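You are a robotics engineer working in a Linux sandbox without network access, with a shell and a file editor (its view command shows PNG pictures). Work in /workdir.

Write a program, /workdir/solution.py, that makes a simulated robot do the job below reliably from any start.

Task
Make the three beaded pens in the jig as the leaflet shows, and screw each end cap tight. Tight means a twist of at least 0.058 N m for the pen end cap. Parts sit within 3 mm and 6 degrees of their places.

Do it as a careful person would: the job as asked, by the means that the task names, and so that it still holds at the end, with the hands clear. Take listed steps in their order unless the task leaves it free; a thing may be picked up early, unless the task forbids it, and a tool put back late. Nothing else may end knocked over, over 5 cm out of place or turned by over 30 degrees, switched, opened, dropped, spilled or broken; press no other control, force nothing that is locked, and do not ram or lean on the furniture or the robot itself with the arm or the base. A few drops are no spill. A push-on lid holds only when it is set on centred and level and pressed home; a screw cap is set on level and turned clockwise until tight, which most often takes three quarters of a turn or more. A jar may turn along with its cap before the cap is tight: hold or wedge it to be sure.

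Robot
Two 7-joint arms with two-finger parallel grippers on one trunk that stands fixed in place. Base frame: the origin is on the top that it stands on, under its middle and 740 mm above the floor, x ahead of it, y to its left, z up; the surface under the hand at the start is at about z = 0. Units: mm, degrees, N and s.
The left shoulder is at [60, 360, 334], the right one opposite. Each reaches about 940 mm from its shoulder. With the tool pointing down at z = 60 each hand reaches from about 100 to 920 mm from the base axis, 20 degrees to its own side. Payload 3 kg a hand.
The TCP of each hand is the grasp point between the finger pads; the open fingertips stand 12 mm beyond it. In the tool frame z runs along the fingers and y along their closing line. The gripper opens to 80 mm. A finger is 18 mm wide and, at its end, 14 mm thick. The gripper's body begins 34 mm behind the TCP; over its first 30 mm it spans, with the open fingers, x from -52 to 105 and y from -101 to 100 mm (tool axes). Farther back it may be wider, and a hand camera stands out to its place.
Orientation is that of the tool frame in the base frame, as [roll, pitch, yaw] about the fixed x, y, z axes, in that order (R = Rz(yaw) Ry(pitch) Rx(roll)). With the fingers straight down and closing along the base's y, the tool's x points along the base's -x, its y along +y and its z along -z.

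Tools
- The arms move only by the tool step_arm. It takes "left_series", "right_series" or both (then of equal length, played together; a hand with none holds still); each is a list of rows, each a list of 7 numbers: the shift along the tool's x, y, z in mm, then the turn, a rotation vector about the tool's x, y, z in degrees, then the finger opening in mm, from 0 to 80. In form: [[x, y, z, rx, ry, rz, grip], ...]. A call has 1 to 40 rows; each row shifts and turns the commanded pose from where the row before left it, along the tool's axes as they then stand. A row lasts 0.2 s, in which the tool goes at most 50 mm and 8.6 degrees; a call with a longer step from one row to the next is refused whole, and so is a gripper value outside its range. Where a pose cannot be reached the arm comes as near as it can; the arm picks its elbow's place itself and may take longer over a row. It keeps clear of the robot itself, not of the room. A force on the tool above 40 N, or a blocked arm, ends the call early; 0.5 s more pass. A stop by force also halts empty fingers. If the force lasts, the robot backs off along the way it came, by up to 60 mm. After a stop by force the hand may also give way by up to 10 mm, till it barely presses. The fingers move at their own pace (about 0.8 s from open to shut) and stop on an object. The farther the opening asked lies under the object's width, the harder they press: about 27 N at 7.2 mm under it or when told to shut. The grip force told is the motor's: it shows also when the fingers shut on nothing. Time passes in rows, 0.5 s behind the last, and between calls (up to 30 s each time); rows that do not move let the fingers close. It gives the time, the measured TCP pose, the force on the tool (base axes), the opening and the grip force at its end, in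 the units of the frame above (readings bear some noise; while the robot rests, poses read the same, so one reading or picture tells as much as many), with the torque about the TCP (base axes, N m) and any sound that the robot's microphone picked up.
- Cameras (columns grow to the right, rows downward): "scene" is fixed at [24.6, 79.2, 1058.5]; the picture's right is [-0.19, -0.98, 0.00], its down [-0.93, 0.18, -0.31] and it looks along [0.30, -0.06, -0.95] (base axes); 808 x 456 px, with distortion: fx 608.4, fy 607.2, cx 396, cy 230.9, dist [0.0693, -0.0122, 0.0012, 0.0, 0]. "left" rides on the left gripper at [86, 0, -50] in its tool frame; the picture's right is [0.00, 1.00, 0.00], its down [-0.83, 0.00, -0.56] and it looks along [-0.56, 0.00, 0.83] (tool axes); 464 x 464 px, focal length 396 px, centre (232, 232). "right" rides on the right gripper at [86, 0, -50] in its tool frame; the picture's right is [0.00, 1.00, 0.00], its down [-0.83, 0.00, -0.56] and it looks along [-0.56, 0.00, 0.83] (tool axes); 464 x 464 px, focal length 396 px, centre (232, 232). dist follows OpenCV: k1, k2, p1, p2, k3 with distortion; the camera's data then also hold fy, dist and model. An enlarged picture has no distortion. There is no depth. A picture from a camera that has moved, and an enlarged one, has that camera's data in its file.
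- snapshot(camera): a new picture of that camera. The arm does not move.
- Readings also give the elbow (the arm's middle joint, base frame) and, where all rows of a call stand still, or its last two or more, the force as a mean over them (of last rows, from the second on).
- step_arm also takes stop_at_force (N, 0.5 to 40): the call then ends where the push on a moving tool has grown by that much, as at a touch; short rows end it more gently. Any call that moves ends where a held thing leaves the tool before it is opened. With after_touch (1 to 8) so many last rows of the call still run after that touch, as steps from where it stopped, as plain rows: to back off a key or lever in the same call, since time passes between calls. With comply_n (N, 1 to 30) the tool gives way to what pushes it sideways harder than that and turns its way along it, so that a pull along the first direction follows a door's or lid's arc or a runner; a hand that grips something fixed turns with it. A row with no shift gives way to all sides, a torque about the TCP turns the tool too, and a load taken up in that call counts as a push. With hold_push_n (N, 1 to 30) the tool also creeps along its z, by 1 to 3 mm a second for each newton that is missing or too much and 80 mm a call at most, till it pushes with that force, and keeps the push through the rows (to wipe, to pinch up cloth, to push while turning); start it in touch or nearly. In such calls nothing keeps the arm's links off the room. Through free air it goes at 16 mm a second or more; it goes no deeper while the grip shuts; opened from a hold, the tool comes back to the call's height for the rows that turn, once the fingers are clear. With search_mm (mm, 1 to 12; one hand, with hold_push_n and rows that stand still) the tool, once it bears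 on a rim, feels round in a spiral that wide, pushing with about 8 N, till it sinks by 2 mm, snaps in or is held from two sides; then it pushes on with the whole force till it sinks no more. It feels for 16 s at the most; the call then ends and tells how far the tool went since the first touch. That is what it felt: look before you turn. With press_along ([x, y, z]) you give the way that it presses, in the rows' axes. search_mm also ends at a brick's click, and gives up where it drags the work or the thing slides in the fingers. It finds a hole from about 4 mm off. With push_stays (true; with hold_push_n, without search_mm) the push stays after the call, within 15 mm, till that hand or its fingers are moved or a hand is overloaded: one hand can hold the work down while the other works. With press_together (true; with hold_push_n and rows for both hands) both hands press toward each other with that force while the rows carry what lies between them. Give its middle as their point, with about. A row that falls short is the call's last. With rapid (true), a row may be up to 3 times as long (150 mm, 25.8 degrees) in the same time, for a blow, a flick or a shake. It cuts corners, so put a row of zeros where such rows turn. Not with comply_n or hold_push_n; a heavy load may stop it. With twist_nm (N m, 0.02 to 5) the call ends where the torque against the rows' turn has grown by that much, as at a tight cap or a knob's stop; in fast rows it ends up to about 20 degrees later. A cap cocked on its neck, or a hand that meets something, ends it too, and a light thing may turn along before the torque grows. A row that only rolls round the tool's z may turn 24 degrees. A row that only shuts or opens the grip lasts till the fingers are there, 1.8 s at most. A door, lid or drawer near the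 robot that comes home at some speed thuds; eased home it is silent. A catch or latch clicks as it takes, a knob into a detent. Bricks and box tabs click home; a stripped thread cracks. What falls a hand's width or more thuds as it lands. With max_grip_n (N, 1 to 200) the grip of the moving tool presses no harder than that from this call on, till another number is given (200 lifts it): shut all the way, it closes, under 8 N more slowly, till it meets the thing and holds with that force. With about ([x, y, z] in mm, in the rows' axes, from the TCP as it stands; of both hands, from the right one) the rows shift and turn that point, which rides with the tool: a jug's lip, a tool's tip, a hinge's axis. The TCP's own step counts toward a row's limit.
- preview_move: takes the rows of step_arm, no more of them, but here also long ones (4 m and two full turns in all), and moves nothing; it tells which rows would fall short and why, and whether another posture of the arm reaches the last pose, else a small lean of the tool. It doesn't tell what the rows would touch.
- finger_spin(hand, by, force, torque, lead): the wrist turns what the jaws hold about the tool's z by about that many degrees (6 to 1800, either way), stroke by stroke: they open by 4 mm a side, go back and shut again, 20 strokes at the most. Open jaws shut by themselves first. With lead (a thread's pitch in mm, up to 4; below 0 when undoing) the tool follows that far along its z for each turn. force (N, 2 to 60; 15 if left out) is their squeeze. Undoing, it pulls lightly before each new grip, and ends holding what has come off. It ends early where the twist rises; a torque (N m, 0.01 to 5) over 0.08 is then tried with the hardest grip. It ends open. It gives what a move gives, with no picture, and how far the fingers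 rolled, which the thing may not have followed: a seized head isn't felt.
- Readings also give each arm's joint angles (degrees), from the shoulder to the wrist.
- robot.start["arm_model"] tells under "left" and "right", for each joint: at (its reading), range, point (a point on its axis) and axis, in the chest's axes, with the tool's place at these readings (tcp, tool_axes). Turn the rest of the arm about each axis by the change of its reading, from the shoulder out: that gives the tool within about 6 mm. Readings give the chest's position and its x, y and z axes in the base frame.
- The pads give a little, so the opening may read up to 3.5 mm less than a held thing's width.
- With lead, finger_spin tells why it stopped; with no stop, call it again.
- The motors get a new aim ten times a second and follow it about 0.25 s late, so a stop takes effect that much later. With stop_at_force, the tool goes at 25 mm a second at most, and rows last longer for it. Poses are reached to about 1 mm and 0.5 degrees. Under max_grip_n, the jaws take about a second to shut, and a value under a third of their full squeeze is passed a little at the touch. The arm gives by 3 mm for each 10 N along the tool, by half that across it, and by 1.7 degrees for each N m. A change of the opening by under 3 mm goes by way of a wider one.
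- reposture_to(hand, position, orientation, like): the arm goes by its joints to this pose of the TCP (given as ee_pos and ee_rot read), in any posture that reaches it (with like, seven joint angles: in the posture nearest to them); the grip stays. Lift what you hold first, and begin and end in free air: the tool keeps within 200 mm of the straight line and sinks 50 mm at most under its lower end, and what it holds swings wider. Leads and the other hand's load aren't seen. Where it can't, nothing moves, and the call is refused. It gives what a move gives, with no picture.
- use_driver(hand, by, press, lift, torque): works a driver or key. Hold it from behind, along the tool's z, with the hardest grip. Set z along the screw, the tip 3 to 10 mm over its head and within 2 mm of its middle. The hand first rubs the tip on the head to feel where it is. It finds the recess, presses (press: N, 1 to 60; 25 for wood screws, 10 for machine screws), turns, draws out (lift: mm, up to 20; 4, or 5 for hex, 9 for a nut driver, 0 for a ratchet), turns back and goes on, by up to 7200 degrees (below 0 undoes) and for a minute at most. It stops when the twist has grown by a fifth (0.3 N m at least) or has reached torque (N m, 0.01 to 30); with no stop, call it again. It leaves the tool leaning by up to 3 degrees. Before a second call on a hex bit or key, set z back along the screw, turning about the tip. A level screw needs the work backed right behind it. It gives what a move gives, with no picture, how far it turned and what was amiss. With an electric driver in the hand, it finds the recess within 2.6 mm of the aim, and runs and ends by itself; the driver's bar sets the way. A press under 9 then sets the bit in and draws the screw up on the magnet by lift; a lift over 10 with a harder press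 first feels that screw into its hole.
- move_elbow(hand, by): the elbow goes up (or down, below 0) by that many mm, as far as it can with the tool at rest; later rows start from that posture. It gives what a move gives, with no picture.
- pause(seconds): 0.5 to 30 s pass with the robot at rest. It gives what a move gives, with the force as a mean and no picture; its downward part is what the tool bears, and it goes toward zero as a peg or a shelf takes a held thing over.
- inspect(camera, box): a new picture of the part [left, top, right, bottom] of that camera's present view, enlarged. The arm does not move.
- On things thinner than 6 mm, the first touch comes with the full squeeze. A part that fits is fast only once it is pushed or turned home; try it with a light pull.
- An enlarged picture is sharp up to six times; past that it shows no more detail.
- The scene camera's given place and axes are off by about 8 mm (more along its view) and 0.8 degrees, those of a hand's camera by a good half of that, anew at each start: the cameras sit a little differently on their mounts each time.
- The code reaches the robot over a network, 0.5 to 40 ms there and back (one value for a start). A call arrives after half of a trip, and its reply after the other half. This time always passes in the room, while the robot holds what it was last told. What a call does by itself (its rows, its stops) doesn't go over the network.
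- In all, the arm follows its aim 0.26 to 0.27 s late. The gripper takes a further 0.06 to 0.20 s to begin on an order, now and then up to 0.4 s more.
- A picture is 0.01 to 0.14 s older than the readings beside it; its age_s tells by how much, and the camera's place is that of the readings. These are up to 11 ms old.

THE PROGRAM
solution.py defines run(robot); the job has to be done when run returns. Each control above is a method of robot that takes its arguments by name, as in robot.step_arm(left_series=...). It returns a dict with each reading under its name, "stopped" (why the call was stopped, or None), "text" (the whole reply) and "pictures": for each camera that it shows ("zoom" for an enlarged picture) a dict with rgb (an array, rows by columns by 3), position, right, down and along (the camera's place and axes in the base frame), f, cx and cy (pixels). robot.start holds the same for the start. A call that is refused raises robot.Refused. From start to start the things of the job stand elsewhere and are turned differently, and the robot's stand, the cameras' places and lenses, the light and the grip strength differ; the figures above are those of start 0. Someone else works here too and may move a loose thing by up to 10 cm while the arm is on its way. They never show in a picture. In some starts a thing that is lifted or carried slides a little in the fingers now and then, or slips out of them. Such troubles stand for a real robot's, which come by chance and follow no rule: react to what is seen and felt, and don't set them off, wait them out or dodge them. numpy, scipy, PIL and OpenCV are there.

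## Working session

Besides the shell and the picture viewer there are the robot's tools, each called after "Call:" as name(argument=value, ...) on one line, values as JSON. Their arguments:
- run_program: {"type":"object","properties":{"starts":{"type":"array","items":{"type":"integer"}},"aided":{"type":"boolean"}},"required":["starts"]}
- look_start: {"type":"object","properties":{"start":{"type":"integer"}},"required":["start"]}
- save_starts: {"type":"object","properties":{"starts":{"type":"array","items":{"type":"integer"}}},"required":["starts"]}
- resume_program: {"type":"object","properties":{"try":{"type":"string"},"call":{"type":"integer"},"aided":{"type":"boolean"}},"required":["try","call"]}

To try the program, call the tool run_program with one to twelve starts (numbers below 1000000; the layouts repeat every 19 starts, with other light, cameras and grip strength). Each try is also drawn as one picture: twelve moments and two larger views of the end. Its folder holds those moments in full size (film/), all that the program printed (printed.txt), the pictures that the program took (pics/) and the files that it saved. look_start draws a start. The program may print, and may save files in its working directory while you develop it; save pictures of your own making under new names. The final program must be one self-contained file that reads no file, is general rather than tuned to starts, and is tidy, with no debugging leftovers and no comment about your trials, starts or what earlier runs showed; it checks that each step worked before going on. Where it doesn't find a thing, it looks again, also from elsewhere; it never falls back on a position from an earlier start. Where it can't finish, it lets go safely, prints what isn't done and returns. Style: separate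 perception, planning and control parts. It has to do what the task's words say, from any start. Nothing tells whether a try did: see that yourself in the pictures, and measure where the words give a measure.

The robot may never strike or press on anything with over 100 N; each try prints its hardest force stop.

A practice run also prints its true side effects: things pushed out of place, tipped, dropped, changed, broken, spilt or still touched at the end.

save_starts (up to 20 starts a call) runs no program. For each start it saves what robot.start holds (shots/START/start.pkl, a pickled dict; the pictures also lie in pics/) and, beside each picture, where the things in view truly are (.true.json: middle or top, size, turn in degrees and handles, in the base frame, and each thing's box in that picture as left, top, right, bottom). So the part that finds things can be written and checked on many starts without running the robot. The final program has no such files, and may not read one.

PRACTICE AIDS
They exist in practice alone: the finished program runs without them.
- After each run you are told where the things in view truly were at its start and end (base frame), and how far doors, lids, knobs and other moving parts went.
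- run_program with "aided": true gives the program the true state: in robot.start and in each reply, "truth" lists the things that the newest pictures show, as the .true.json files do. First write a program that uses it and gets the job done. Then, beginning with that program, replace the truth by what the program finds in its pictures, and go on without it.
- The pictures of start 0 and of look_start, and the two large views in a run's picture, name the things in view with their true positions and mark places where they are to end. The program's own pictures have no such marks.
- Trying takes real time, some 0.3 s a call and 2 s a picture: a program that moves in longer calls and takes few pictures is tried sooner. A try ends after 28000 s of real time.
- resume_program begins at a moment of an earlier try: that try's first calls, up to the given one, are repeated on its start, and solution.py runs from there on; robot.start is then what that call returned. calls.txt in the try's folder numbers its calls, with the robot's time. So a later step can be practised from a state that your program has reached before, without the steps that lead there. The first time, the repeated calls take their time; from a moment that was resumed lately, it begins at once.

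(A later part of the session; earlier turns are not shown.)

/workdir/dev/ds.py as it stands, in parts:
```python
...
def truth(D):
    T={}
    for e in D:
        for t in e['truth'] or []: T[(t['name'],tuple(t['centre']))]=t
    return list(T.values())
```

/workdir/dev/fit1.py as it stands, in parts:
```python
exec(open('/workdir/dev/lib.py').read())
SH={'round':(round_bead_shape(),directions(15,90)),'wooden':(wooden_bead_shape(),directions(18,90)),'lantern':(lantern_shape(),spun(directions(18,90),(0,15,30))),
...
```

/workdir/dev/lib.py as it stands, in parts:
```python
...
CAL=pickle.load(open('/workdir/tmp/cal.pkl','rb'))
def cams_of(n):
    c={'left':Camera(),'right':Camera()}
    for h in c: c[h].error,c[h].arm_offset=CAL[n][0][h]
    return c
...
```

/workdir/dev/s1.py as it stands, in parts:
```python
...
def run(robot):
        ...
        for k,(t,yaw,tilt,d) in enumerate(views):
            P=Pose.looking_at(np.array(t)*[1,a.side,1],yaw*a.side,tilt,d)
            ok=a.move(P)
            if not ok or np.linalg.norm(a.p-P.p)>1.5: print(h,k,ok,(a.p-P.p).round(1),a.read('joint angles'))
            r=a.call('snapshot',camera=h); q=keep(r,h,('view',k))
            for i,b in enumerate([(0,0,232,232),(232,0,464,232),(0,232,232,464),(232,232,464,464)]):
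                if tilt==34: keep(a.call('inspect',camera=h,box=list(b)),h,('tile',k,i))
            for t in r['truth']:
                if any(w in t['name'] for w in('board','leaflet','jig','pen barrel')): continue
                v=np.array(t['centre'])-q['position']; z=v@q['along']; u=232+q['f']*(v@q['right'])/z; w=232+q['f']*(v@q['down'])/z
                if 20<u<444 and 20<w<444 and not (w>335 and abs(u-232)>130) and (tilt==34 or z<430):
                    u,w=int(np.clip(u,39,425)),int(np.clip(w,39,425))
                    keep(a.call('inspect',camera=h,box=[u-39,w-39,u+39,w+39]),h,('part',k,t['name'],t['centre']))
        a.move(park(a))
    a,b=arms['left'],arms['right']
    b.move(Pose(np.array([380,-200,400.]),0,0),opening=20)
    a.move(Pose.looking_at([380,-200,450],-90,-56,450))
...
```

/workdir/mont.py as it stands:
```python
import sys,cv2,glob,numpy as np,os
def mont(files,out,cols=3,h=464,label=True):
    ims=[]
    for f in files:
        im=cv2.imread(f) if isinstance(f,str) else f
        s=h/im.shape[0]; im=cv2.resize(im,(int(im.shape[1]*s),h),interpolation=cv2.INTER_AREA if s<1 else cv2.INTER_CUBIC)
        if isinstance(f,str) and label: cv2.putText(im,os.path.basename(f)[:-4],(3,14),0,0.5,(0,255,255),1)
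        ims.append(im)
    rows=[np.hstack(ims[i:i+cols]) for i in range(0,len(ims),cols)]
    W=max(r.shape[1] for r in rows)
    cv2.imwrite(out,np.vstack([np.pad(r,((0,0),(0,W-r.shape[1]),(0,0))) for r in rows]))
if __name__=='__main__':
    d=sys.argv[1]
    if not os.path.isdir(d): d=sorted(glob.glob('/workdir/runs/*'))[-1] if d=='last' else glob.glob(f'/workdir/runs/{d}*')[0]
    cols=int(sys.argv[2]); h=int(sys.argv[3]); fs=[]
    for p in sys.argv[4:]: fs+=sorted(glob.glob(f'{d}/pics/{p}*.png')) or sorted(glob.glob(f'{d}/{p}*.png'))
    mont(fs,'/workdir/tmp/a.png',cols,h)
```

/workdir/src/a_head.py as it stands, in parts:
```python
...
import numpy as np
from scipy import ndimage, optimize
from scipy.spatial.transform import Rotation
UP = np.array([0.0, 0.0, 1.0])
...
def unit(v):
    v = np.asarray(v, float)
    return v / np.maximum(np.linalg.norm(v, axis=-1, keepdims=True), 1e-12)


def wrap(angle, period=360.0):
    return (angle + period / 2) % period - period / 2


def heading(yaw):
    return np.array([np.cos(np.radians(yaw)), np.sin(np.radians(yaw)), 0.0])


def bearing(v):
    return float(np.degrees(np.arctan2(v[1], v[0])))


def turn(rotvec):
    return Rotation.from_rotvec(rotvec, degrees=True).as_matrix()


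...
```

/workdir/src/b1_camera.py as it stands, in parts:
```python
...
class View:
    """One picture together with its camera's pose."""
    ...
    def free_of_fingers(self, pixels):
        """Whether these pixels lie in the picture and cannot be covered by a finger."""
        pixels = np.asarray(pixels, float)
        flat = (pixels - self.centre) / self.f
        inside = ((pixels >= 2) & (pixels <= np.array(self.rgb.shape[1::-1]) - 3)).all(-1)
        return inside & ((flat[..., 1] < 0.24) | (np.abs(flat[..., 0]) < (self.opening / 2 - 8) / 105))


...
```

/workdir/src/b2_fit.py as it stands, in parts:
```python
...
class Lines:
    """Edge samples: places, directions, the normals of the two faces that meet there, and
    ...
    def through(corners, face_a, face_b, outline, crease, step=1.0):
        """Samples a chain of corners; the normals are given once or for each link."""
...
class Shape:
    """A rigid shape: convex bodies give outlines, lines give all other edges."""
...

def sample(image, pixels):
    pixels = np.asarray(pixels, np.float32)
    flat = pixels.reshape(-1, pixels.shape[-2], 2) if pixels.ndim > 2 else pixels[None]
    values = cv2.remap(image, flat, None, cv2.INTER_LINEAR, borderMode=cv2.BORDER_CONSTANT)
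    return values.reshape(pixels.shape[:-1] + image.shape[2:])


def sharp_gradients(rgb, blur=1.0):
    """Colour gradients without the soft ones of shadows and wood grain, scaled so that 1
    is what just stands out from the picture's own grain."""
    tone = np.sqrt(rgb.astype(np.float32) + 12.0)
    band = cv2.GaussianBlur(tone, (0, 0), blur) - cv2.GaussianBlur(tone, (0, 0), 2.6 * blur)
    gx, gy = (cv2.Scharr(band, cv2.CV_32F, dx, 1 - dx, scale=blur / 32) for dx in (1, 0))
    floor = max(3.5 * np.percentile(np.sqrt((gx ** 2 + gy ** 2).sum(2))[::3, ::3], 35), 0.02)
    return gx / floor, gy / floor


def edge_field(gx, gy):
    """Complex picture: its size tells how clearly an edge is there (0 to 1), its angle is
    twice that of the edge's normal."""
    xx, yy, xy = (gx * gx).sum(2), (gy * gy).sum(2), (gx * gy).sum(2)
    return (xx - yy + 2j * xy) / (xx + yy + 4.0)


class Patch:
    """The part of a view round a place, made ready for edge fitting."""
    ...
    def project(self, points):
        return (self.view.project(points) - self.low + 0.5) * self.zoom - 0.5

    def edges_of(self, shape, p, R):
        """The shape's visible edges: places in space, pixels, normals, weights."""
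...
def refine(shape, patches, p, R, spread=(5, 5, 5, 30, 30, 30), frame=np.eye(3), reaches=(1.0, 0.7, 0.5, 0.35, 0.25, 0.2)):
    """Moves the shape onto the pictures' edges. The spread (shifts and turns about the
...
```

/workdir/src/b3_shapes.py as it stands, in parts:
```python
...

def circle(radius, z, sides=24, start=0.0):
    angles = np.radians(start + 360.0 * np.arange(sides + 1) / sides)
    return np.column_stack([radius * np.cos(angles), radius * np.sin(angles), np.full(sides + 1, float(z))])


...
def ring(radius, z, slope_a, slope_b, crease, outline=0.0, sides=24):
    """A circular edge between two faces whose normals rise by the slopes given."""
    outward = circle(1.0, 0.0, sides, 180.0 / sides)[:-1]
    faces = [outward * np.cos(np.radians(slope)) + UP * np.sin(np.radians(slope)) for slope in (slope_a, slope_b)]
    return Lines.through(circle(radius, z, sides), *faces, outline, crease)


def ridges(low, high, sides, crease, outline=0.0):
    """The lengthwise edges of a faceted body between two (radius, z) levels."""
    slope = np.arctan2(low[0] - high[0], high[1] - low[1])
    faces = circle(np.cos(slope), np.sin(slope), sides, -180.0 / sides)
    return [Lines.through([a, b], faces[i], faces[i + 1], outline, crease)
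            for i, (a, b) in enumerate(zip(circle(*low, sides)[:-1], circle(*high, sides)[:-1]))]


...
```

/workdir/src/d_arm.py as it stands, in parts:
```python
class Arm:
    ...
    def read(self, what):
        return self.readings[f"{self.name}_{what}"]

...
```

View /workdir/tmp/a.png

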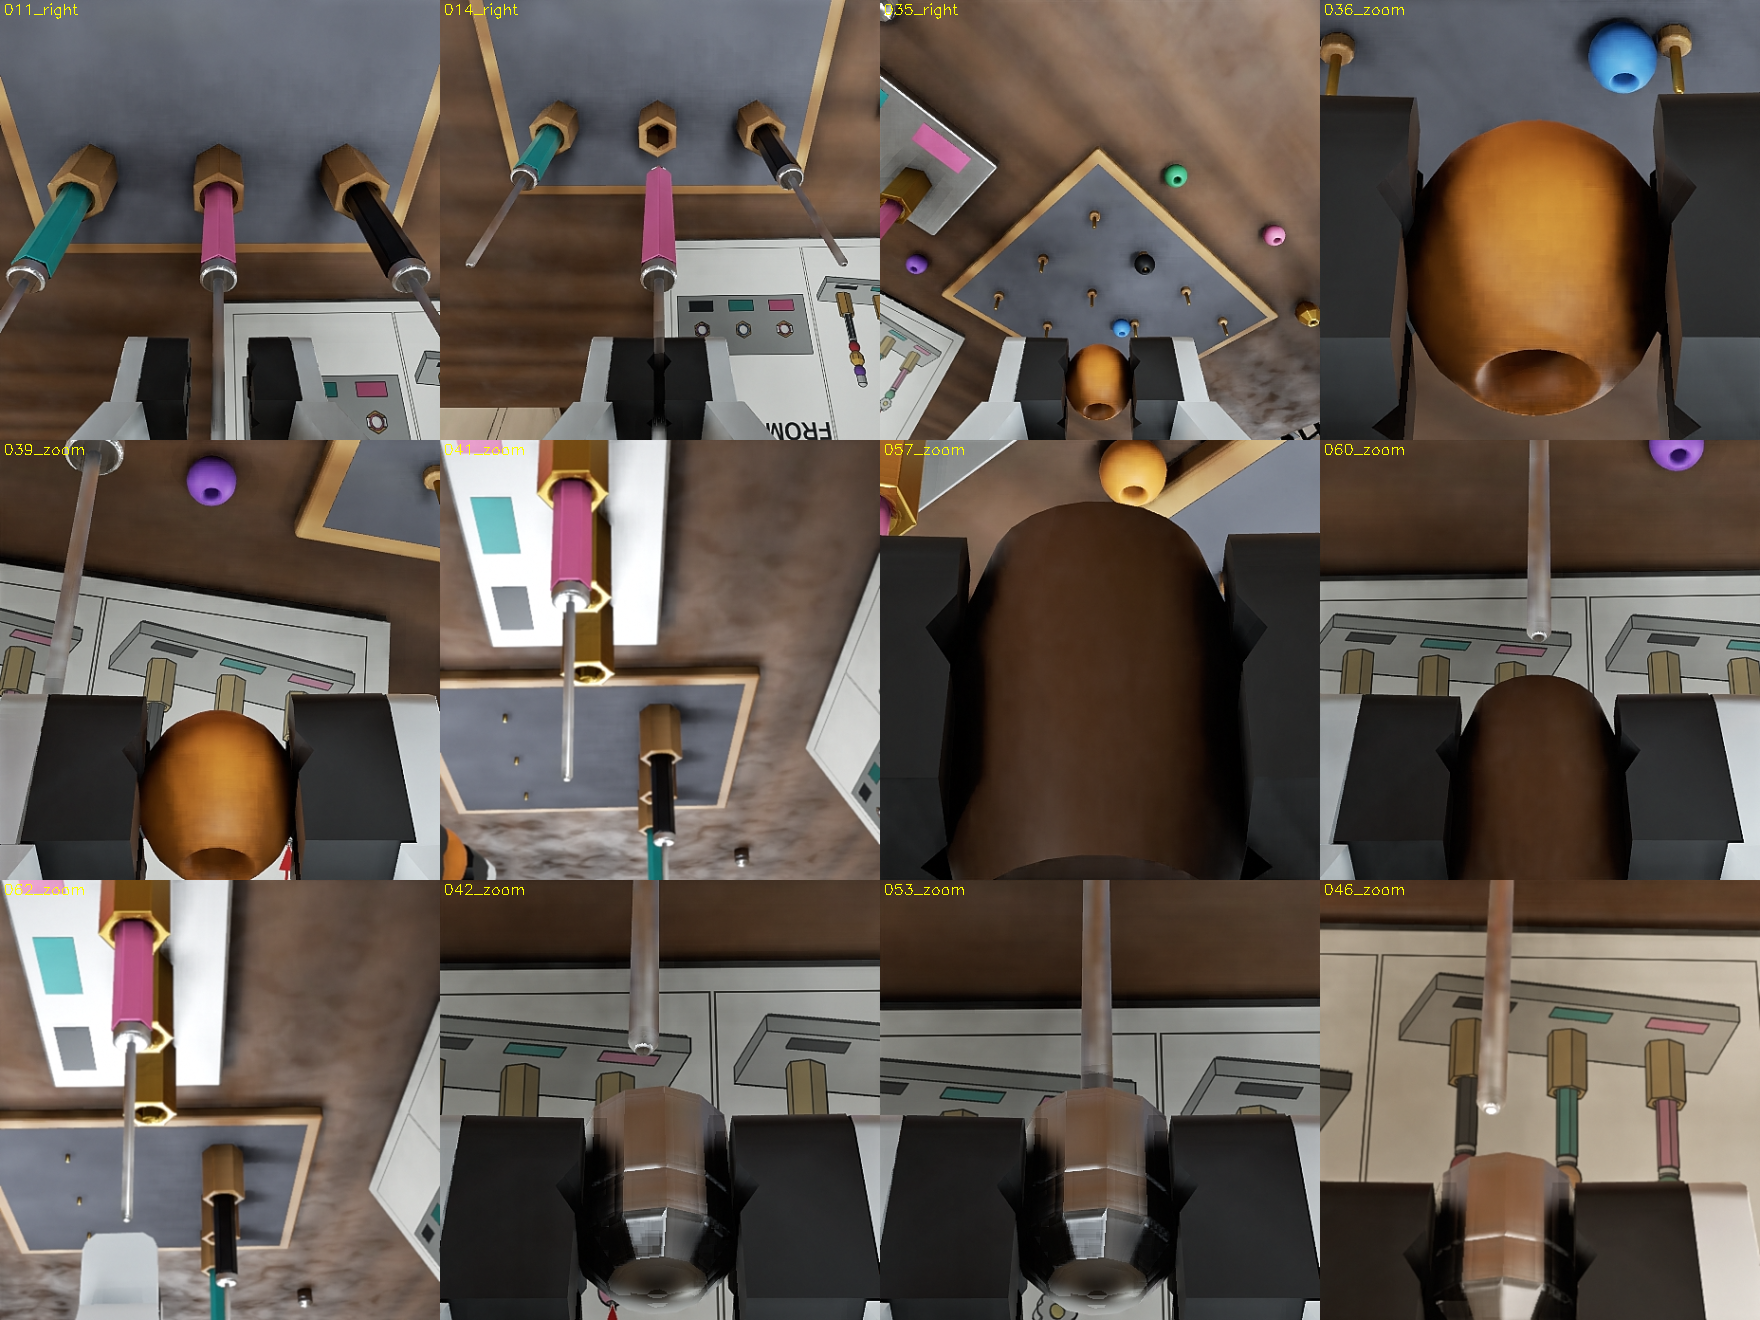

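```bash
cd /workdir && cat >> src/b3_shapes.py <<'E'


def rectangle(half_x, half_y, z, centre=(0.0, 0.0)):
    return np.array([[centre[0] + sx * half_x, centre[1] + sy * half_y, z] for sx, sy in ((1, -1), (1, 1), (-1, 1), (-1, -1), (1, -1))])


def slab(half_x, half_y, top):
    outward = circle(1.0, 0.0, 4)[:-1]
    return Lines.through(rectangle(half_x, half_y, top), UP, outward, 1.0, 0.7, step=3.0)


def printed(corners):
    return Lines.through(corners, UP, UP, 0.0, 1.0, step=3.0)


def board_shape(half_x, half_y):
    return Shape(lines=[slab(half_x, half_y, BOARD_TOP), printed(rectangle(half_x - 8, half_y - 8, BOARD_TOP))])


def socket_shape():
    """About the middle of its mouth; a corner points along x."""
    low, high = (11.8, PLATE_TOP - SOCKET_TOP), (11.8, 0.0)
    return Shape(lines=[*ridges(low, high, 6, 0.4, 1.0), ring(*high, 0, 90, 1.0, 1.0, sides=6), ring(*low, 0, -90, 0.0, 0.4, sides=6)])


def jig_shape():
    return Shape(lines=[slab(95.0, 42.5, PLATE_TOP)] + [printed(rectangle(18.0, 8.0, PLATE_TOP, at[:2])) for at in LABELS_AT])
E
python3 - <<'E'
import re
s=open('/workdir/src/b3_shapes.py').read()
s=s.replace('''def circle(radius''','''BOARD_TOP, PLATE_TOP, SOCKET_TOP = 8.0, 12.0, 48.0
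SOCKETS_AT = np.array([[u, 8.0, SOCKET_TOP] for u in (-60.0, 0.0, 60.0)])       # in the jig's frame
LABELS_AT = np.array([[u, -27.0, PLATE_TOP] for u in (-60.0, 0.0, 60.0)])
HOLDERS_AT = np.array([[45.0, v, BOARD_TOP] for v in (-60.0, 0.0, 60.0)])       # in the barrel board's frame
PEGS_AT = np.array([[u, v, BOARD_TOP] for u in (-60.0, 0.0, 60.0) for v in (-84.0, -28.0, 28.0, 84.0)])


def circle(radius''',1)
open('/workdir/src/b3_shapes.py','w').write(s)
E
cat > src/b5_survey.py <<'E'


# ======================================================================================
# Perception: finding things on the table
# ======================================================================================

class Plan:
    """A grid over the work area, onto which views are laid out flat."""

    def __init__(self, cell, low=(40.0, -660.0), high=(660.0, 660.0)):
        self.cell, self.low = cell, np.array(low)
        self.xy = np.dstack(np.meshgrid(*(np.arange(a, b, cell) for a, b in zip(low, high))))
        self.size = self.xy.shape[:2]

    def points(self, z):
        return np.dstack([self.xy, np.full(self.size, z)])

    def edges(self, view, z):
        """The view's edge field as it would lie on a level, and the cells that it shows."""
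        pixels = view.project(self.points(z))
        shown = view.free_of_fingers(pixels)
        blur = 0.4 * self.cell * view.f / (view.eye[2] - z)
        flat = sample(cv2.GaussianBlur(view.rgb, (0, 0), blur), pixels, cv2.BORDER_REPLICATE)
        return edge_field(*sharp_gradients(flat, shown=shown)) * shown, shown


def match_flat(shape, plan, field_, yaws):
    """Lays the shape's lines on an edge field at each yaw. Returns the best place and turn."""
    size = [cv2.getOptimalDFTSize(n + 50) for n in plan.size]
    spectrum, best = fft.fft2(field_.astype(np.complex64), size), (-np.inf, None, None)
    for yaw in yaws:
        R = turn(yaw * UP)
        cells, along = np.round(shape.lines.at @ R.T / plan.cell).astype(int), shape.lines.along @ R.T
        stamp = np.zeros(size, np.complex64)
        np.add.at(stamp, (cells[:, 1], cells[:, 0]), -(along[:, 0] + 1j * along[:, 1]) ** 2)
        score = fft.ifft2(spectrum * fft.fft2(stamp).conj()).real[:plan.size[0], :plan.size[1]]
        cell = np.unravel_index(score.argmax(), plan.size)
        best = max(best, (score[cell], np.append(plan.xy[cell], 0.0), R), key=lambda entry: entry[0])
    return best[1:]
E
python3 - <<'E'
s=open('/workdir/src/a_head.py').read()
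s=s.replace('from scipy import ndimage, optimize','from scipy import fft, ndimage, optimize')
open('/workdir/src/a_head.py','w').write(s)
s=open('/workdir/src/b2_fit.py').read()
s=s.replace('def sample(image, pixels):','def sample(image, pixels, border=cv2.BORDER_CONSTANT):').replace('borderMode=cv2.BORDER_CONSTANT','borderMode=border')
s=s.replace('def sharp_gradients(rgb, blur=1.0):','def sharp_gradients(rgb, blur=1.0, shown=None):')
s=s.replace("""    floor = max(3.5 * np.percentile(np.sqrt((gx ** 2 + gy ** 2).sum(2))[::3, ::3], 35), 0.02)""","""    sizes = np.sqrt((gx ** 2 + gy ** 2).sum(2))
    floor = max(3.5 * np.percentile(sizes[::3, ::3] if shown is None or not shown.any() else sizes[shown], 35), 0.02)""")
open('/workdir/src/b2_fit.py','w').write(s)
E
cat > dev/f1.py <<'E'
exec(open('/workdir/dev/lib.py').read())
ims=[]
for n in STARTS:
    D=ds(n); c=cams_of(n); T={t['name']:t for t in truth(D)}
    V=[View(pic(e),c[e['cam']],80) for e in D if e['tag'][0]=='view']
    V=[v for v in V if v.axes[2,2]<-0.95]
    t0=time.time(); plan=Plan(2.0); F=[plan.edges(v,9.0) for v in V]
    fld=sum(f for f,s in F)/np.maximum(sum(s*1.0 for f,s in F),1)
    fld=ndimage.gaussian_filter(fld.real,0.8)+1j*ndimage.gaussian_filter(fld.imag,0.8)
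    t1=time.time(); out=''
    im=cv2.cvtColor(np.clip(np.abs(fld)*400,0,255).astype(np.uint8),cv2.COLOR_GRAY2BGR)
    for name,sh,yaws in (('bead peg board',board_shape(100,120),np.arange(-90,90,3)),('barrel board',board_shape(100,100),np.arange(-45,45,3)),('pen beading jig',jig_shape(),np.arange(0,360,4))):
        p,R=match_flat(sh,plan,fld,yaws)
        P=[Patch(v,p,150) for v in V if v.free_of_fingers(v.project(p))]
        f=refine(sh,P,p,R,spread=(5,5,0.01,0.01,0.01,5),reaches=(3,2,1.2,0.8,0.5,0.5))
        t=T.get(name); out+=f" {name[:6]} {f.p[:2]-(t['centre'][:2] if t else 0)} y{wrap(bearing(f.R[:,0])-(t['yaw'] if t else 0)):.1f} s{f.support:.2f}"
        loc=(plan.points(0)-f.p)@f.R; fld=fld*(np.abs(loc[...,:2])>np.abs(sh.points[:,:2]).max(0)+3).any(-1)
        for q in (f.p+sh.points@f.R.T)[::3]: cv2.circle(im,tuple(((q[:2]-plan.low)/2).astype(int).tolist()),1,(0,0,255))
    print(n,out,'%.1f %.1f'%(t1-t0,time.time()-t1)); ims.append(im)
mont(ims,'tmp/a.png',6,660)
E
python3 dev/f1.py
```

```text
0  bead p [335.29 264.97] y-0.0 s0.86 barrel [ 335.4  -225.01] y0.0 s0.77 pen be [0.18 0.05] y0.0 s0.72 0.9 1.7
2  bead p [334.87 215.06] y0.0 s0.83 barrel [ 335.26 -274.89] y0.0 s0.83 pen be [ 0.26 -0.02] y0.1 s0.68 0.9 1.3
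4  bead p [331.98 332.8 ] y-1.4 s0.83 barrel [ 335.4  -174.12] y0.0 s0.77 pen be [0.41 0.44] y0.4 s0.67 0.6 1.6
8  bead p [334.39 214.24] y-0.0 s0.81 barrel [ 334.49 -275.65] y0.0 s0.82 pen be [-0.44 -0.8 ] y-0.1 s0.71 0.8 1.7
9  bead p [335.   214.58] y0.0 s0.77 barrel [ 335.57 -274.92] y0.1 s0.78 pen be [0.39 0.06] y-0.2 s0.67 0.8 1.6
10  bead p [285.11 114.57] y0.0 s0.79 barrel [ 284.8  -375.51] y0.1 s0.76 pen be [ 0.08 -0.28] y0.6 s0.62 0.7 1.9
11  bead p [335.68 214.39] y-0.0 s0.81 barrel [ 335.84 -275.46] y0.1 s0.81 pen be [ 0.47 -0.57] y-0.0 s0.73 0.8 2.1
13  bead p [334.79 165.45] y0.1 s0.81 barrel [ 335.13 -324.6 ] y0.0 s0.79 pen be [-0.16  0.49] y0.1 s0.72 1.1 2.3
14  bead p [334.11 214.54] y-0.0 s0.82 barrel [ 334.42 -275.64] y0.1 s0.80 pen be [-0.95 -0.36] y-0.5 s0.71 0.9 2.3
16  bead p [0.13 0.12] y90.0 s0.81 barrel [ 335.12 -374.91] y0.0 s0.79 pen be [0.13 0.24] y0.1 s0.73 1.0 1.9
17  bead p [334.83 165.4 ] y0.1 s0.81 barrel [ 335.18 -324.65] y0.1 s0.77 pen be [-0.03  0.39] y0.1 s0.71 1.1 2.2
18  bead p [321.21 310.01] y1.4 s0.81 barrel [ 334.9  -175.53] y0.0 s0.75 pen be [-0.22 -0.42] y0.1 s0.67 0.8 2.0
```

View /workdir/tmp/a.png

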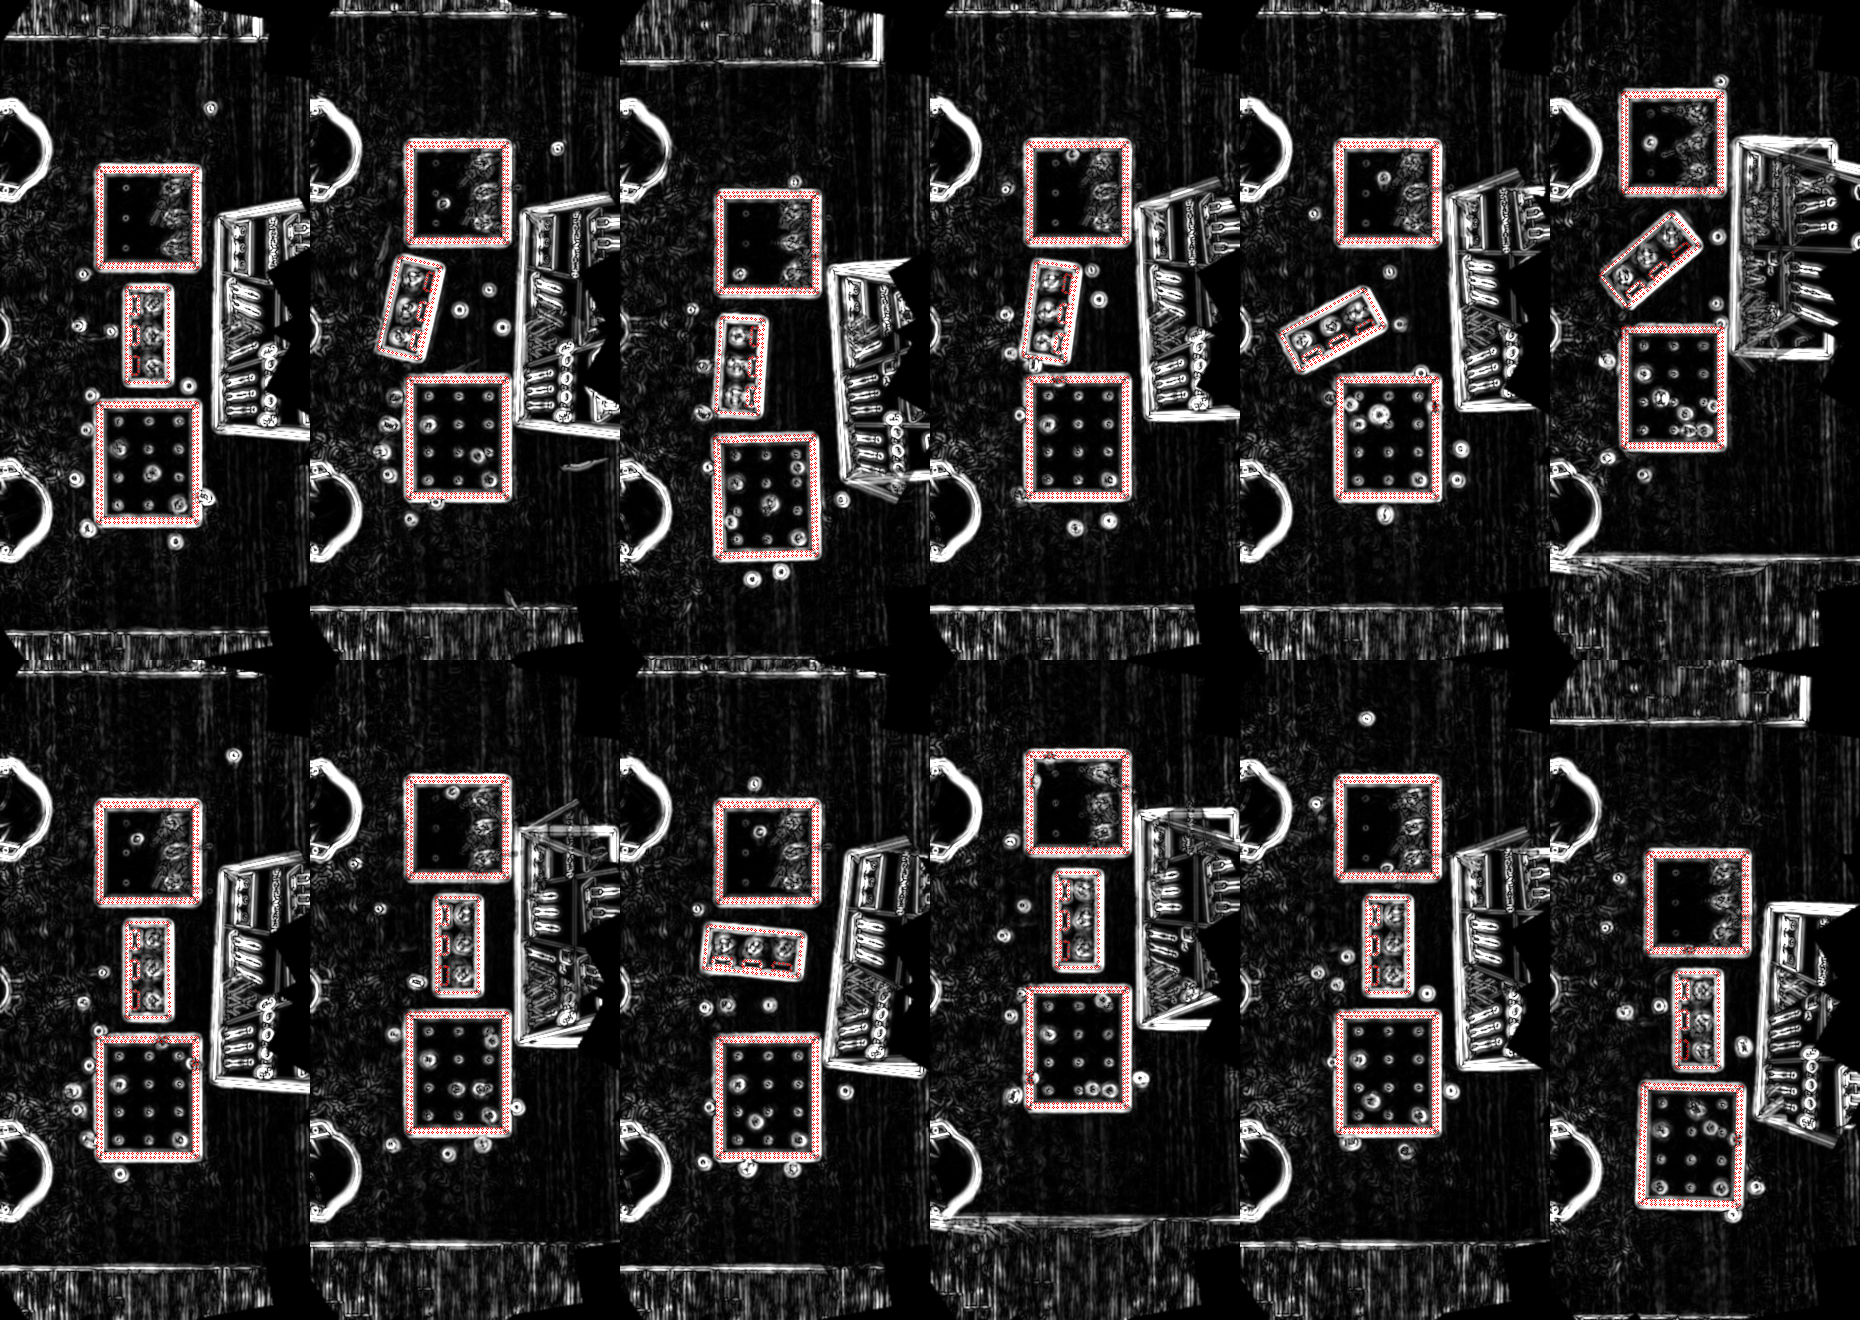

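```bash
cd /workdir && cat >> dev/lib.py <<'E'
def stitched(n,c=None):
    D=ds(n); c=c or cams_of(n); out=[]
    for i,e in enumerate(D):
        if e['tag'][0]=='tile' and e['tag'][2]==0:
            q=[pic(x) for x in D[i:i+4]]
            out.append(View({**q[0],'rgb':np.vstack([np.hstack([q[0]['rgb'],q[1]['rgb']]),np.hstack([q[2]['rgb'],q[3]['rgb']])])},c[e['cam']],80))
    return out
E
python3 - <<'E'
exec(open('/workdir/dev/lib.py').read())
V=stitched(9); D=ds(9)
print([(e['q']['f'],e['q']['cx'],e['q']['cy'],e['q']['along']) for e in D if e['tag'][0]=='tile'][:4])
mont([V[4].rgb[:,:,::-1].copy(),stitched(13)[7].rgb[:,:,::-1].copy()],'tmp/a.png',2,928)
E
```

```text
[(791.2, 464.0, 464.0, array([ 0.01,  0.  , -1.  ])), (791.2, 0.0, 464.0, array([ 0.01,  0.  , -1.  ])), (791.2, 464.0, 0.0, array([ 0.01,  0.  , -1.  ])), (791.2, 0.0, 0.0, array([ 0.01,  0.  , -1.  ]))]
```

View /workdir/tmp/a.png

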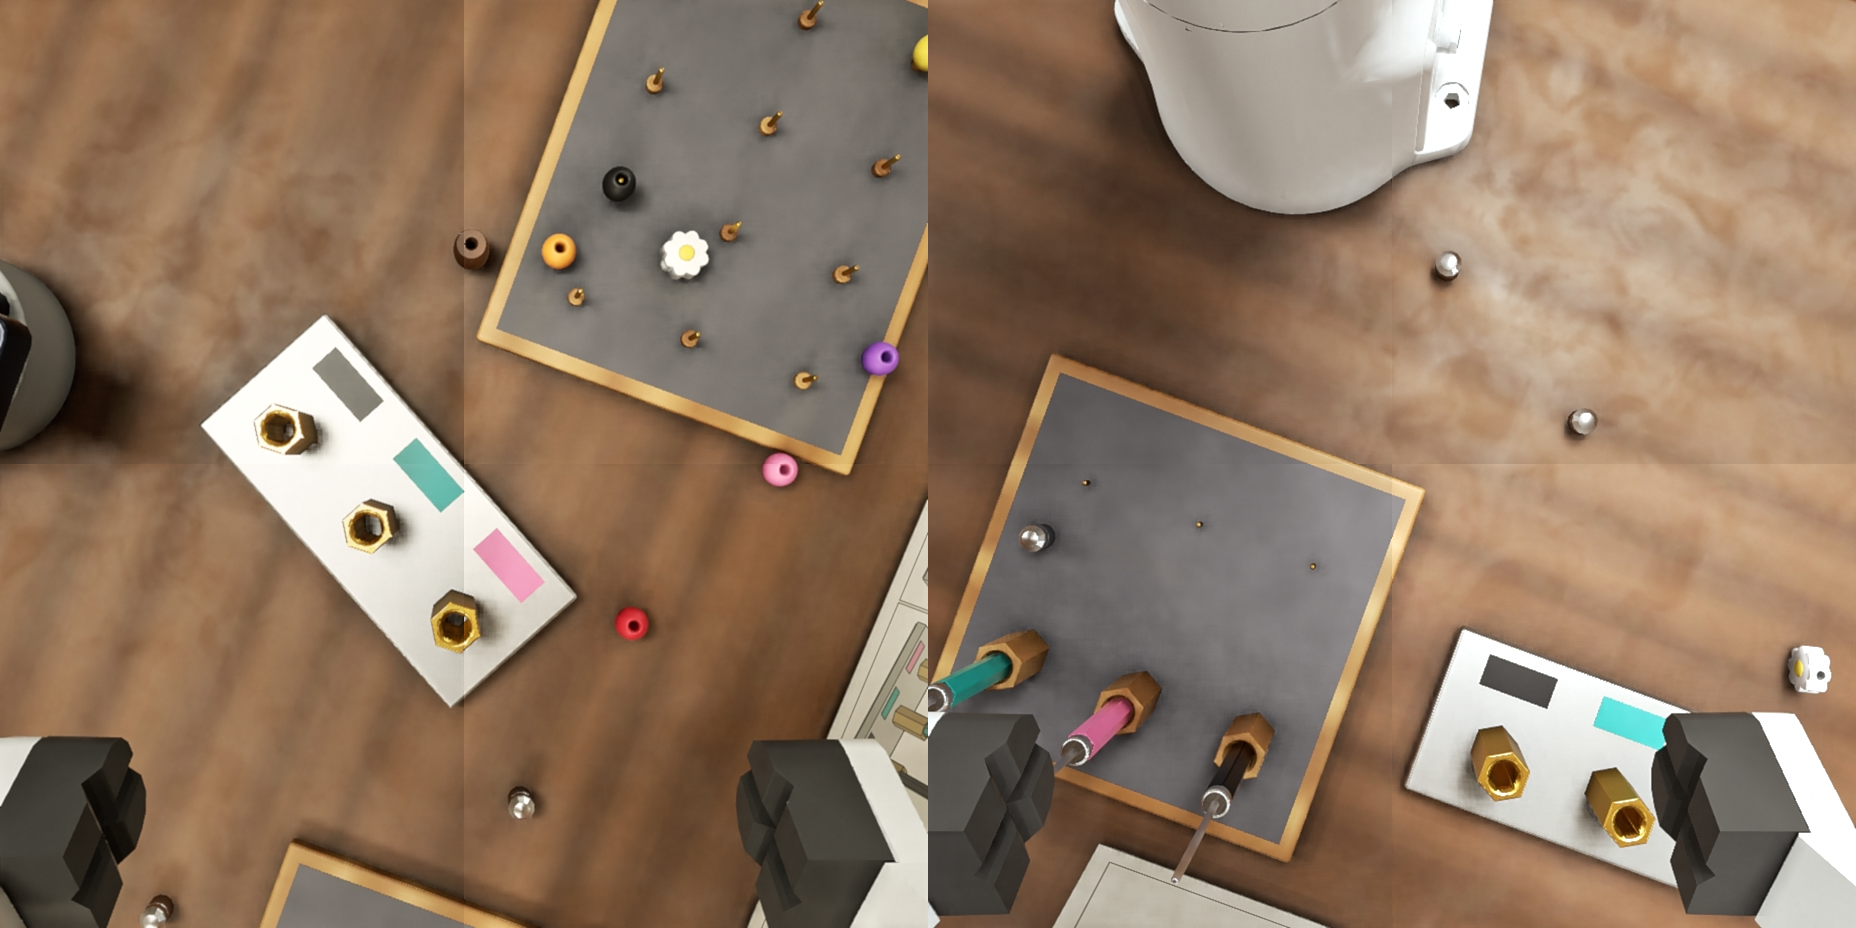

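```bash
cd /workdir && cat >> src/b3_shapes.py <<'E'


def leaflet_shape():
    """About the middle of the foot of its face, which leans back along x."""
    top = [LEAFLET_TOP / LEAFLET_SLOPE, 0.0, LEAFLET_TOP]
    side, face = np.array([0.0, LEAFLET_HALF, 0.0]), [-LEAFLET_SLOPE, 0.0, 1.0]
    return Shape(lines=[Lines.through([top - side, -side, side, top + side], face, face, 0.0, 1.0, step=3.0)])
E
python3 - <<'E'
s=open('/workdir/src/b3_shapes.py').read()
s=s.replace('''SOCKETS_AT = ''','''LEAFLET_HALF, LEAFLET_TOP, LEAFLET_SLOPE = 210.0, 265.0, 1.732
SOCKETS_AT = ''',1)
open('/workdir/src/b3_shapes.py','w').write(s)
E
cat > dev/f2.py <<'E'
exec(open('/workdir/dev/lib.py').read())
def find_leaflet(spots,views):
    spots=spots[(spots[:,2]>25)&(spots[:,2]<LEAFLET_TOP)&(np.abs(spots[:,:2]-[500,0])<[300,600]).all(1)]
    best=(0,0,0)
    for yaw in np.arange(-60,60,0.5):
        feet=np.sort(spots@heading(yaw)-spots[:,2]/LEAFLET_SLOPE)
        counts=np.searchsorted(feet,feet+3.0)-np.arange(len(feet))
        best=max(best,(counts.max(),yaw,feet[counts.argmax()]+1.5))
    _,yaw,foot=best; R=turn(yaw*UP); local=spots@R
    across=local[np.abs(local[:,0]-local[:,2]/LEAFLET_SLOPE-foot)<2,1]
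    lo,hi=np.percentile(across,[1,99]); sh=leaflet_shape()
    P=[Patch(v,R@[foot+60,(lo+hi)/2,100],500) for v in views]
    fits=[refine(sh,P,R@[foot,y,0],R,spread=(2,5,0,0,0,0.5),frame=R,reaches=(3,1.5,0.8)) for y in np.arange(hi-LEAFLET_HALF-5,lo+LEAFLET_HALF+10,5.)]
    fits.sort(key=lambda f:-f.evidence)
    print(best[0],round(hi-lo),[(round((f.p@R)[1]),round(f.support,2)) for f in fits[:6]],end=' ')
    return fits[0],P,sh
ims=[]
for n in STARTS:
    D=ds(n); c=cams_of(n); T={t['name']:t for t in truth(D)}
    V=[View(pic(e),c[e['cam']],80) for e in D if e['tag'][0]=='view' and e['tag'][1]>=3]
    t0=time.time(); f,P,sh=find_leaflet(CAL[n][1],V)
    t=[x for k,x in T.items() if 'leaflet' in k]
    print(n,f.p+f.R@[96.5,0,0],round(bearing(f.R[:,0]),1),t and (t[0]['centre'],t[0]['yaw'],t[0]['size']),'%.1fs'%(time.time()-t0))
    if n in(10,14):
      for p in P[:6]:
        im=p.rgb[:,:,::-1].copy()
        for q in p.edges_of(sh,f.p,f.R)[1]: cv2.circle(im,(int(q[0]),int(q[1])),1,(0,0,255))
        ims.append(cv2.resize(im,(464,464)))
mont(ims,'tmp/a.png',6,320)
E
python3 dev/f2.py
```

```text
412 386 [(-14, np.float64(0.66)), (-23, np.float64(0.66)), (-23, np.float64(0.64)), (-32, np.float64(0.63)), (-17, np.float64(0.62)), (-34, np.float64(0.61))] 0 [572.21  -4.82  -0.  ] 0.7 [] 1.6s
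674 389 [(-42, np.float64(0.69)), (-53, np.float64(0.65)), (-43, np.float64(0.64)), (-50, np.float64(0.63)), (-37, np.float64(0.59)), (-33, np.float64(0.57))] 2 [558.23 -22.12   0.01] 2.3 [] 1.8s
466 329 [(115, np.float64(0.71)), (116, np.float64(0.69)), (112, np.float64(0.65)), (124, np.float64(0.64)), (127, np.float64(0.63)), (108, np.float64(0.56))] 4 [573.69  80.14   0.01] -3.7 [] 2.5s
413 382 [(-16, np.float64(0.71)), (-17, np.float64(0.68)), (-27, np.float64(0.68)), (-25, np.float64(0.65)), (-11, np.float64(0.61)), (-7, np.float64(0.6))] 8 [563.92 -40.82   0.  ] -2.4 [] 1.4s
757 375 [(-34, np.float64(0.68)), (-46, np.float64(0.68)), (-43, np.float64(0.65)), (-36, np.float64(0.63)), (-28, np.float64(0.62)), (-48, np.float64(0.6))] 9 [567.58 -58.99   0.  ] -2.4 [] 1.6s
328 277 [(-175, np.float64(0.68)), (-175, np.float64(0.68)), (-183, np.float64(0.61)), (-185, np.float64(0.6)), (-172, np.float64(0.59)), (-166, np.float64(0.45))] 10 [ 507.65 -165.01    0.  ] 1.5 [] 3.8s
526 381 [(-51, np.float64(0.67)), (-50, np.float64(0.64)), (-60, np.float64(0.64)), (-44, np.float64(0.61)), (-41, np.float64(0.6)), (-58, np.float64(0.59))] 11 [573.53 -25.62  -0.  ] 2.5 [] 1.5s
443 354 [(-111, np.float64(0.7)), (-111, np.float64(0.69)), (-122, np.float64(0.68)), (-120, np.float64(0.65)), (-109, np.float64(0.63)), (-103, np.float64(0.54))] 13 [ 555.81 -106.62    0.01] 0.4 ([555.0, -108.0, 133.0], -90.0, [420.0, 193.0, 265.0]) 2.1s
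539 378 [(-117, np.float64(0.68)), (-118, np.float64(0.66)), (-128, np.float64(0.63)), (-126, np.float64(0.6)), (-113, np.float64(0.59)), (-107, np.float64(0.53))] 14 [573.14 -52.6    0.01] 6.5 [] 1.4s
374 320 [(-148, np.float64(0.69)), (-138, np.float64(0.66)), (-134, np.float64(0.65)), (-138, np.float64(0.65)), (-146, np.float64(0.64)), (-124, np.float64(0.53))] 16 [ 557.65 -152.94    0.01] -0.3 ([557.0, -143.0, 133.0], -90.0, [420.0, 193.0, 265.0]) 2.5s
482 375 [(-45, np.float64(0.73)), (-46, np.float64(0.67)), (-56, np.float64(0.65)), (-39, np.float64(0.63)), (-57, np.float64(0.63)), (-54, np.float64(0.61))] 17 [574.2 -59.9   0. ] -1.5 [] 1.5s
545 388 [(18, np.float64(0.69)), (19, np.float64(0.69)), (26, np.float64(0.68)), (13, np.float64(0.64)), (29, np.float64(0.65)), (8, np.float64(0.62))] 18 [563.33  47.22   0.01] 3.0 [] 1.3s
```

```bash
cd /workdir && python3 - <<'E'
s=open('/workdir/src/b3_shapes.py').read()
old=s[s.index('def leaflet_shape'):]
new='''def leaflet_shape():
    """About the middle of the foot of its face, which leans back along x."""
    top = np.array([LEAFLET_TOP / LEAFLET_SLOPE, 0.0, LEAFLET_TOP])
    side, face = np.array([0.0, 1.0, 0.0]), [-LEAFLET_SLOPE, 0.0, 1.0]
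    paper = [top - LEAFLET_HALF * side, -LEAFLET_HALF * side, LEAFLET_HALF * side, top + LEAFLET_HALF * side]
    frames = [[y * side + 0.04 * top, y * side + 0.85 * top] for y in (10.0 - LEAFLET_HALF, LEAFLET_HALF - 10.0)]
    return Shape(lines=[Lines.through(corners, face, face, 0.0, 1.0, step=3.0) for corners in [paper, *frames]])
'''
s=s.replace(old,new)
open('/workdir/src/b3_shapes.py','w').write(s)
E
python3 dev/f2.py | sed 's/np.float64//g' | cut -c1-200
python3 - <<'E'
exec(open('/workdir/dev/lib.py').read())
# side views of barrels in the survey tiles, laid on an upright plane
ims=[]
for n,k in ((13,6),(2,5),(9,6),(0,6)):
    V=stitched(n); T=[t for t in truth(ds(n)) if 'pen barrel' in t['name']]
    for t in T:
        c=np.array(t['centre'],float)
        v=max((v for v in V if v.free_of_fingers(v.project(c+[0,0,69])) and v.free_of_fingers(v.project(c-[0,0,69]))),key=lambda v:np.linalg.norm((v.eye-c)[:2]),default=None)
        if v is None: continue
        ex=unit(np.cross(UP,v.eye-c)); X,Z=np.meshgrid(np.arange(-15,15,1/6),np.arange(155,0,-1/6))
        im=sample(v.rgb,v.project(c*[1,1,0]+X[...,None]*ex+Z[...,None]*UP))[:,:,::-1].copy()
        for z in range(10,155,10): cv2.putText(im,str(z),(0,int((155-z)*6)+4),0,0.4,(0,255,255)); cv2.line(im,(25,int((155-z)*6)),(40,int((155-z)*6)),(0,255,255))
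        ims.append(im)
mont(ims[:10],'tmp/a.png',10,930)
E
```

```text
412 386 [(-23, (0.58)), (-33, (0.56)), (-16, (0.54)), (-24, (0.52)), (-35, (0.5)), (-13, (0.47))] 0 [571.31 -13.09   0.01] 1.1 [] 1.3s
674 389 [(-42, (0.62)), (-43, (0.57)), (-34, (0.54)), (-51, (0.54)), (-53, (0.51)), (-32, (0.48))] 2 [558.09 -22.14   0.01] 2.3 [] 1.7s
466 329 [(115, (0.64)), (108, (0.56)), (117, (0.55)), (124, (0.52)), (105, (0.51)), (128, (0.48))] 4 [573.6   80.23   0.01] -3.7 [] 2.5s
413 382 [(-16, (0.65)), (-18, (0.61)), (-8, (0.6)), (-26, (0.57)), (-6, (0.52)), (-28, (0.5))] 8 [563.75 -40.68   0.01] -2.4 [] 1.4s
757 375 [(-27, (0.55)), (-34, (0.55)), (-43, (0.54)), (-36, (0.53)), (-47, (0.52)), (-24, (0.51))] 9 [567.6  -51.74   0.  ] -2.6 [] 1.5s
328 277 [(-175, (0.63)), (-174, (0.62)), (-167, (0.53)), (-165, (0.51)), (-162, (0.47)), (-183, (0.47))] 10 [ 507.37 -165.29    0.02] 1.5 [] 3.9s
526 381 [(-50, (0.57)), (-42, (0.55)), (-51, (0.55)), (-59, (0.54)), (-61, (0.5)), (-40, (0.45))] 11 [572.72 -24.67   0.01] 2.8 [] 1.5s
443 354 [(-111, (0.63)), (-112, (0.62)), (-103, (0.58)), (-101, (0.53)), (-122, (0.5)), (-120, (0.5))] 13 [ 555.7  -106.5     0.01] 0.5 ([555.0, -108.0, 133.0], -90.0, [420.0, 193.0, 265.0]) 2.2s
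539 378 [(-117, (0.64)), (-118, (0.6)), (-110, (0.54)), (-126, (0.52)), (-107, (0.52)), (-129, (0.49))] 14 [573.05 -52.67   0.01] 6.5 [] 1.8s
374 320 [(-138, (0.6)), (-139, (0.6)), (-130, (0.55)), (-128, (0.5)), (-149, (0.49)), (-124, (0.48))] 16 [ 557.41 -141.97    0.01] -0.1 ([557.0, -143.0, 133.0], -90.0, [420.0, 193.0, 265.0]) 3.1s
482 375 [(-45, (0.61)), (-47, (0.59)), (-37, (0.56)), (-57, (0.52)), (-35, (0.5)), (-61, (0.49))] 17 [573.78 -59.69   0.01] -1.3 [] 1.9s
545 388 [(18, (0.62)), (19, (0.61)), (27, (0.58)), (10, (0.57)), (30, (0.52)), (8, (0.51))] 18 [563.13  47.21   0.01] 3.0 [] 1.5s
```

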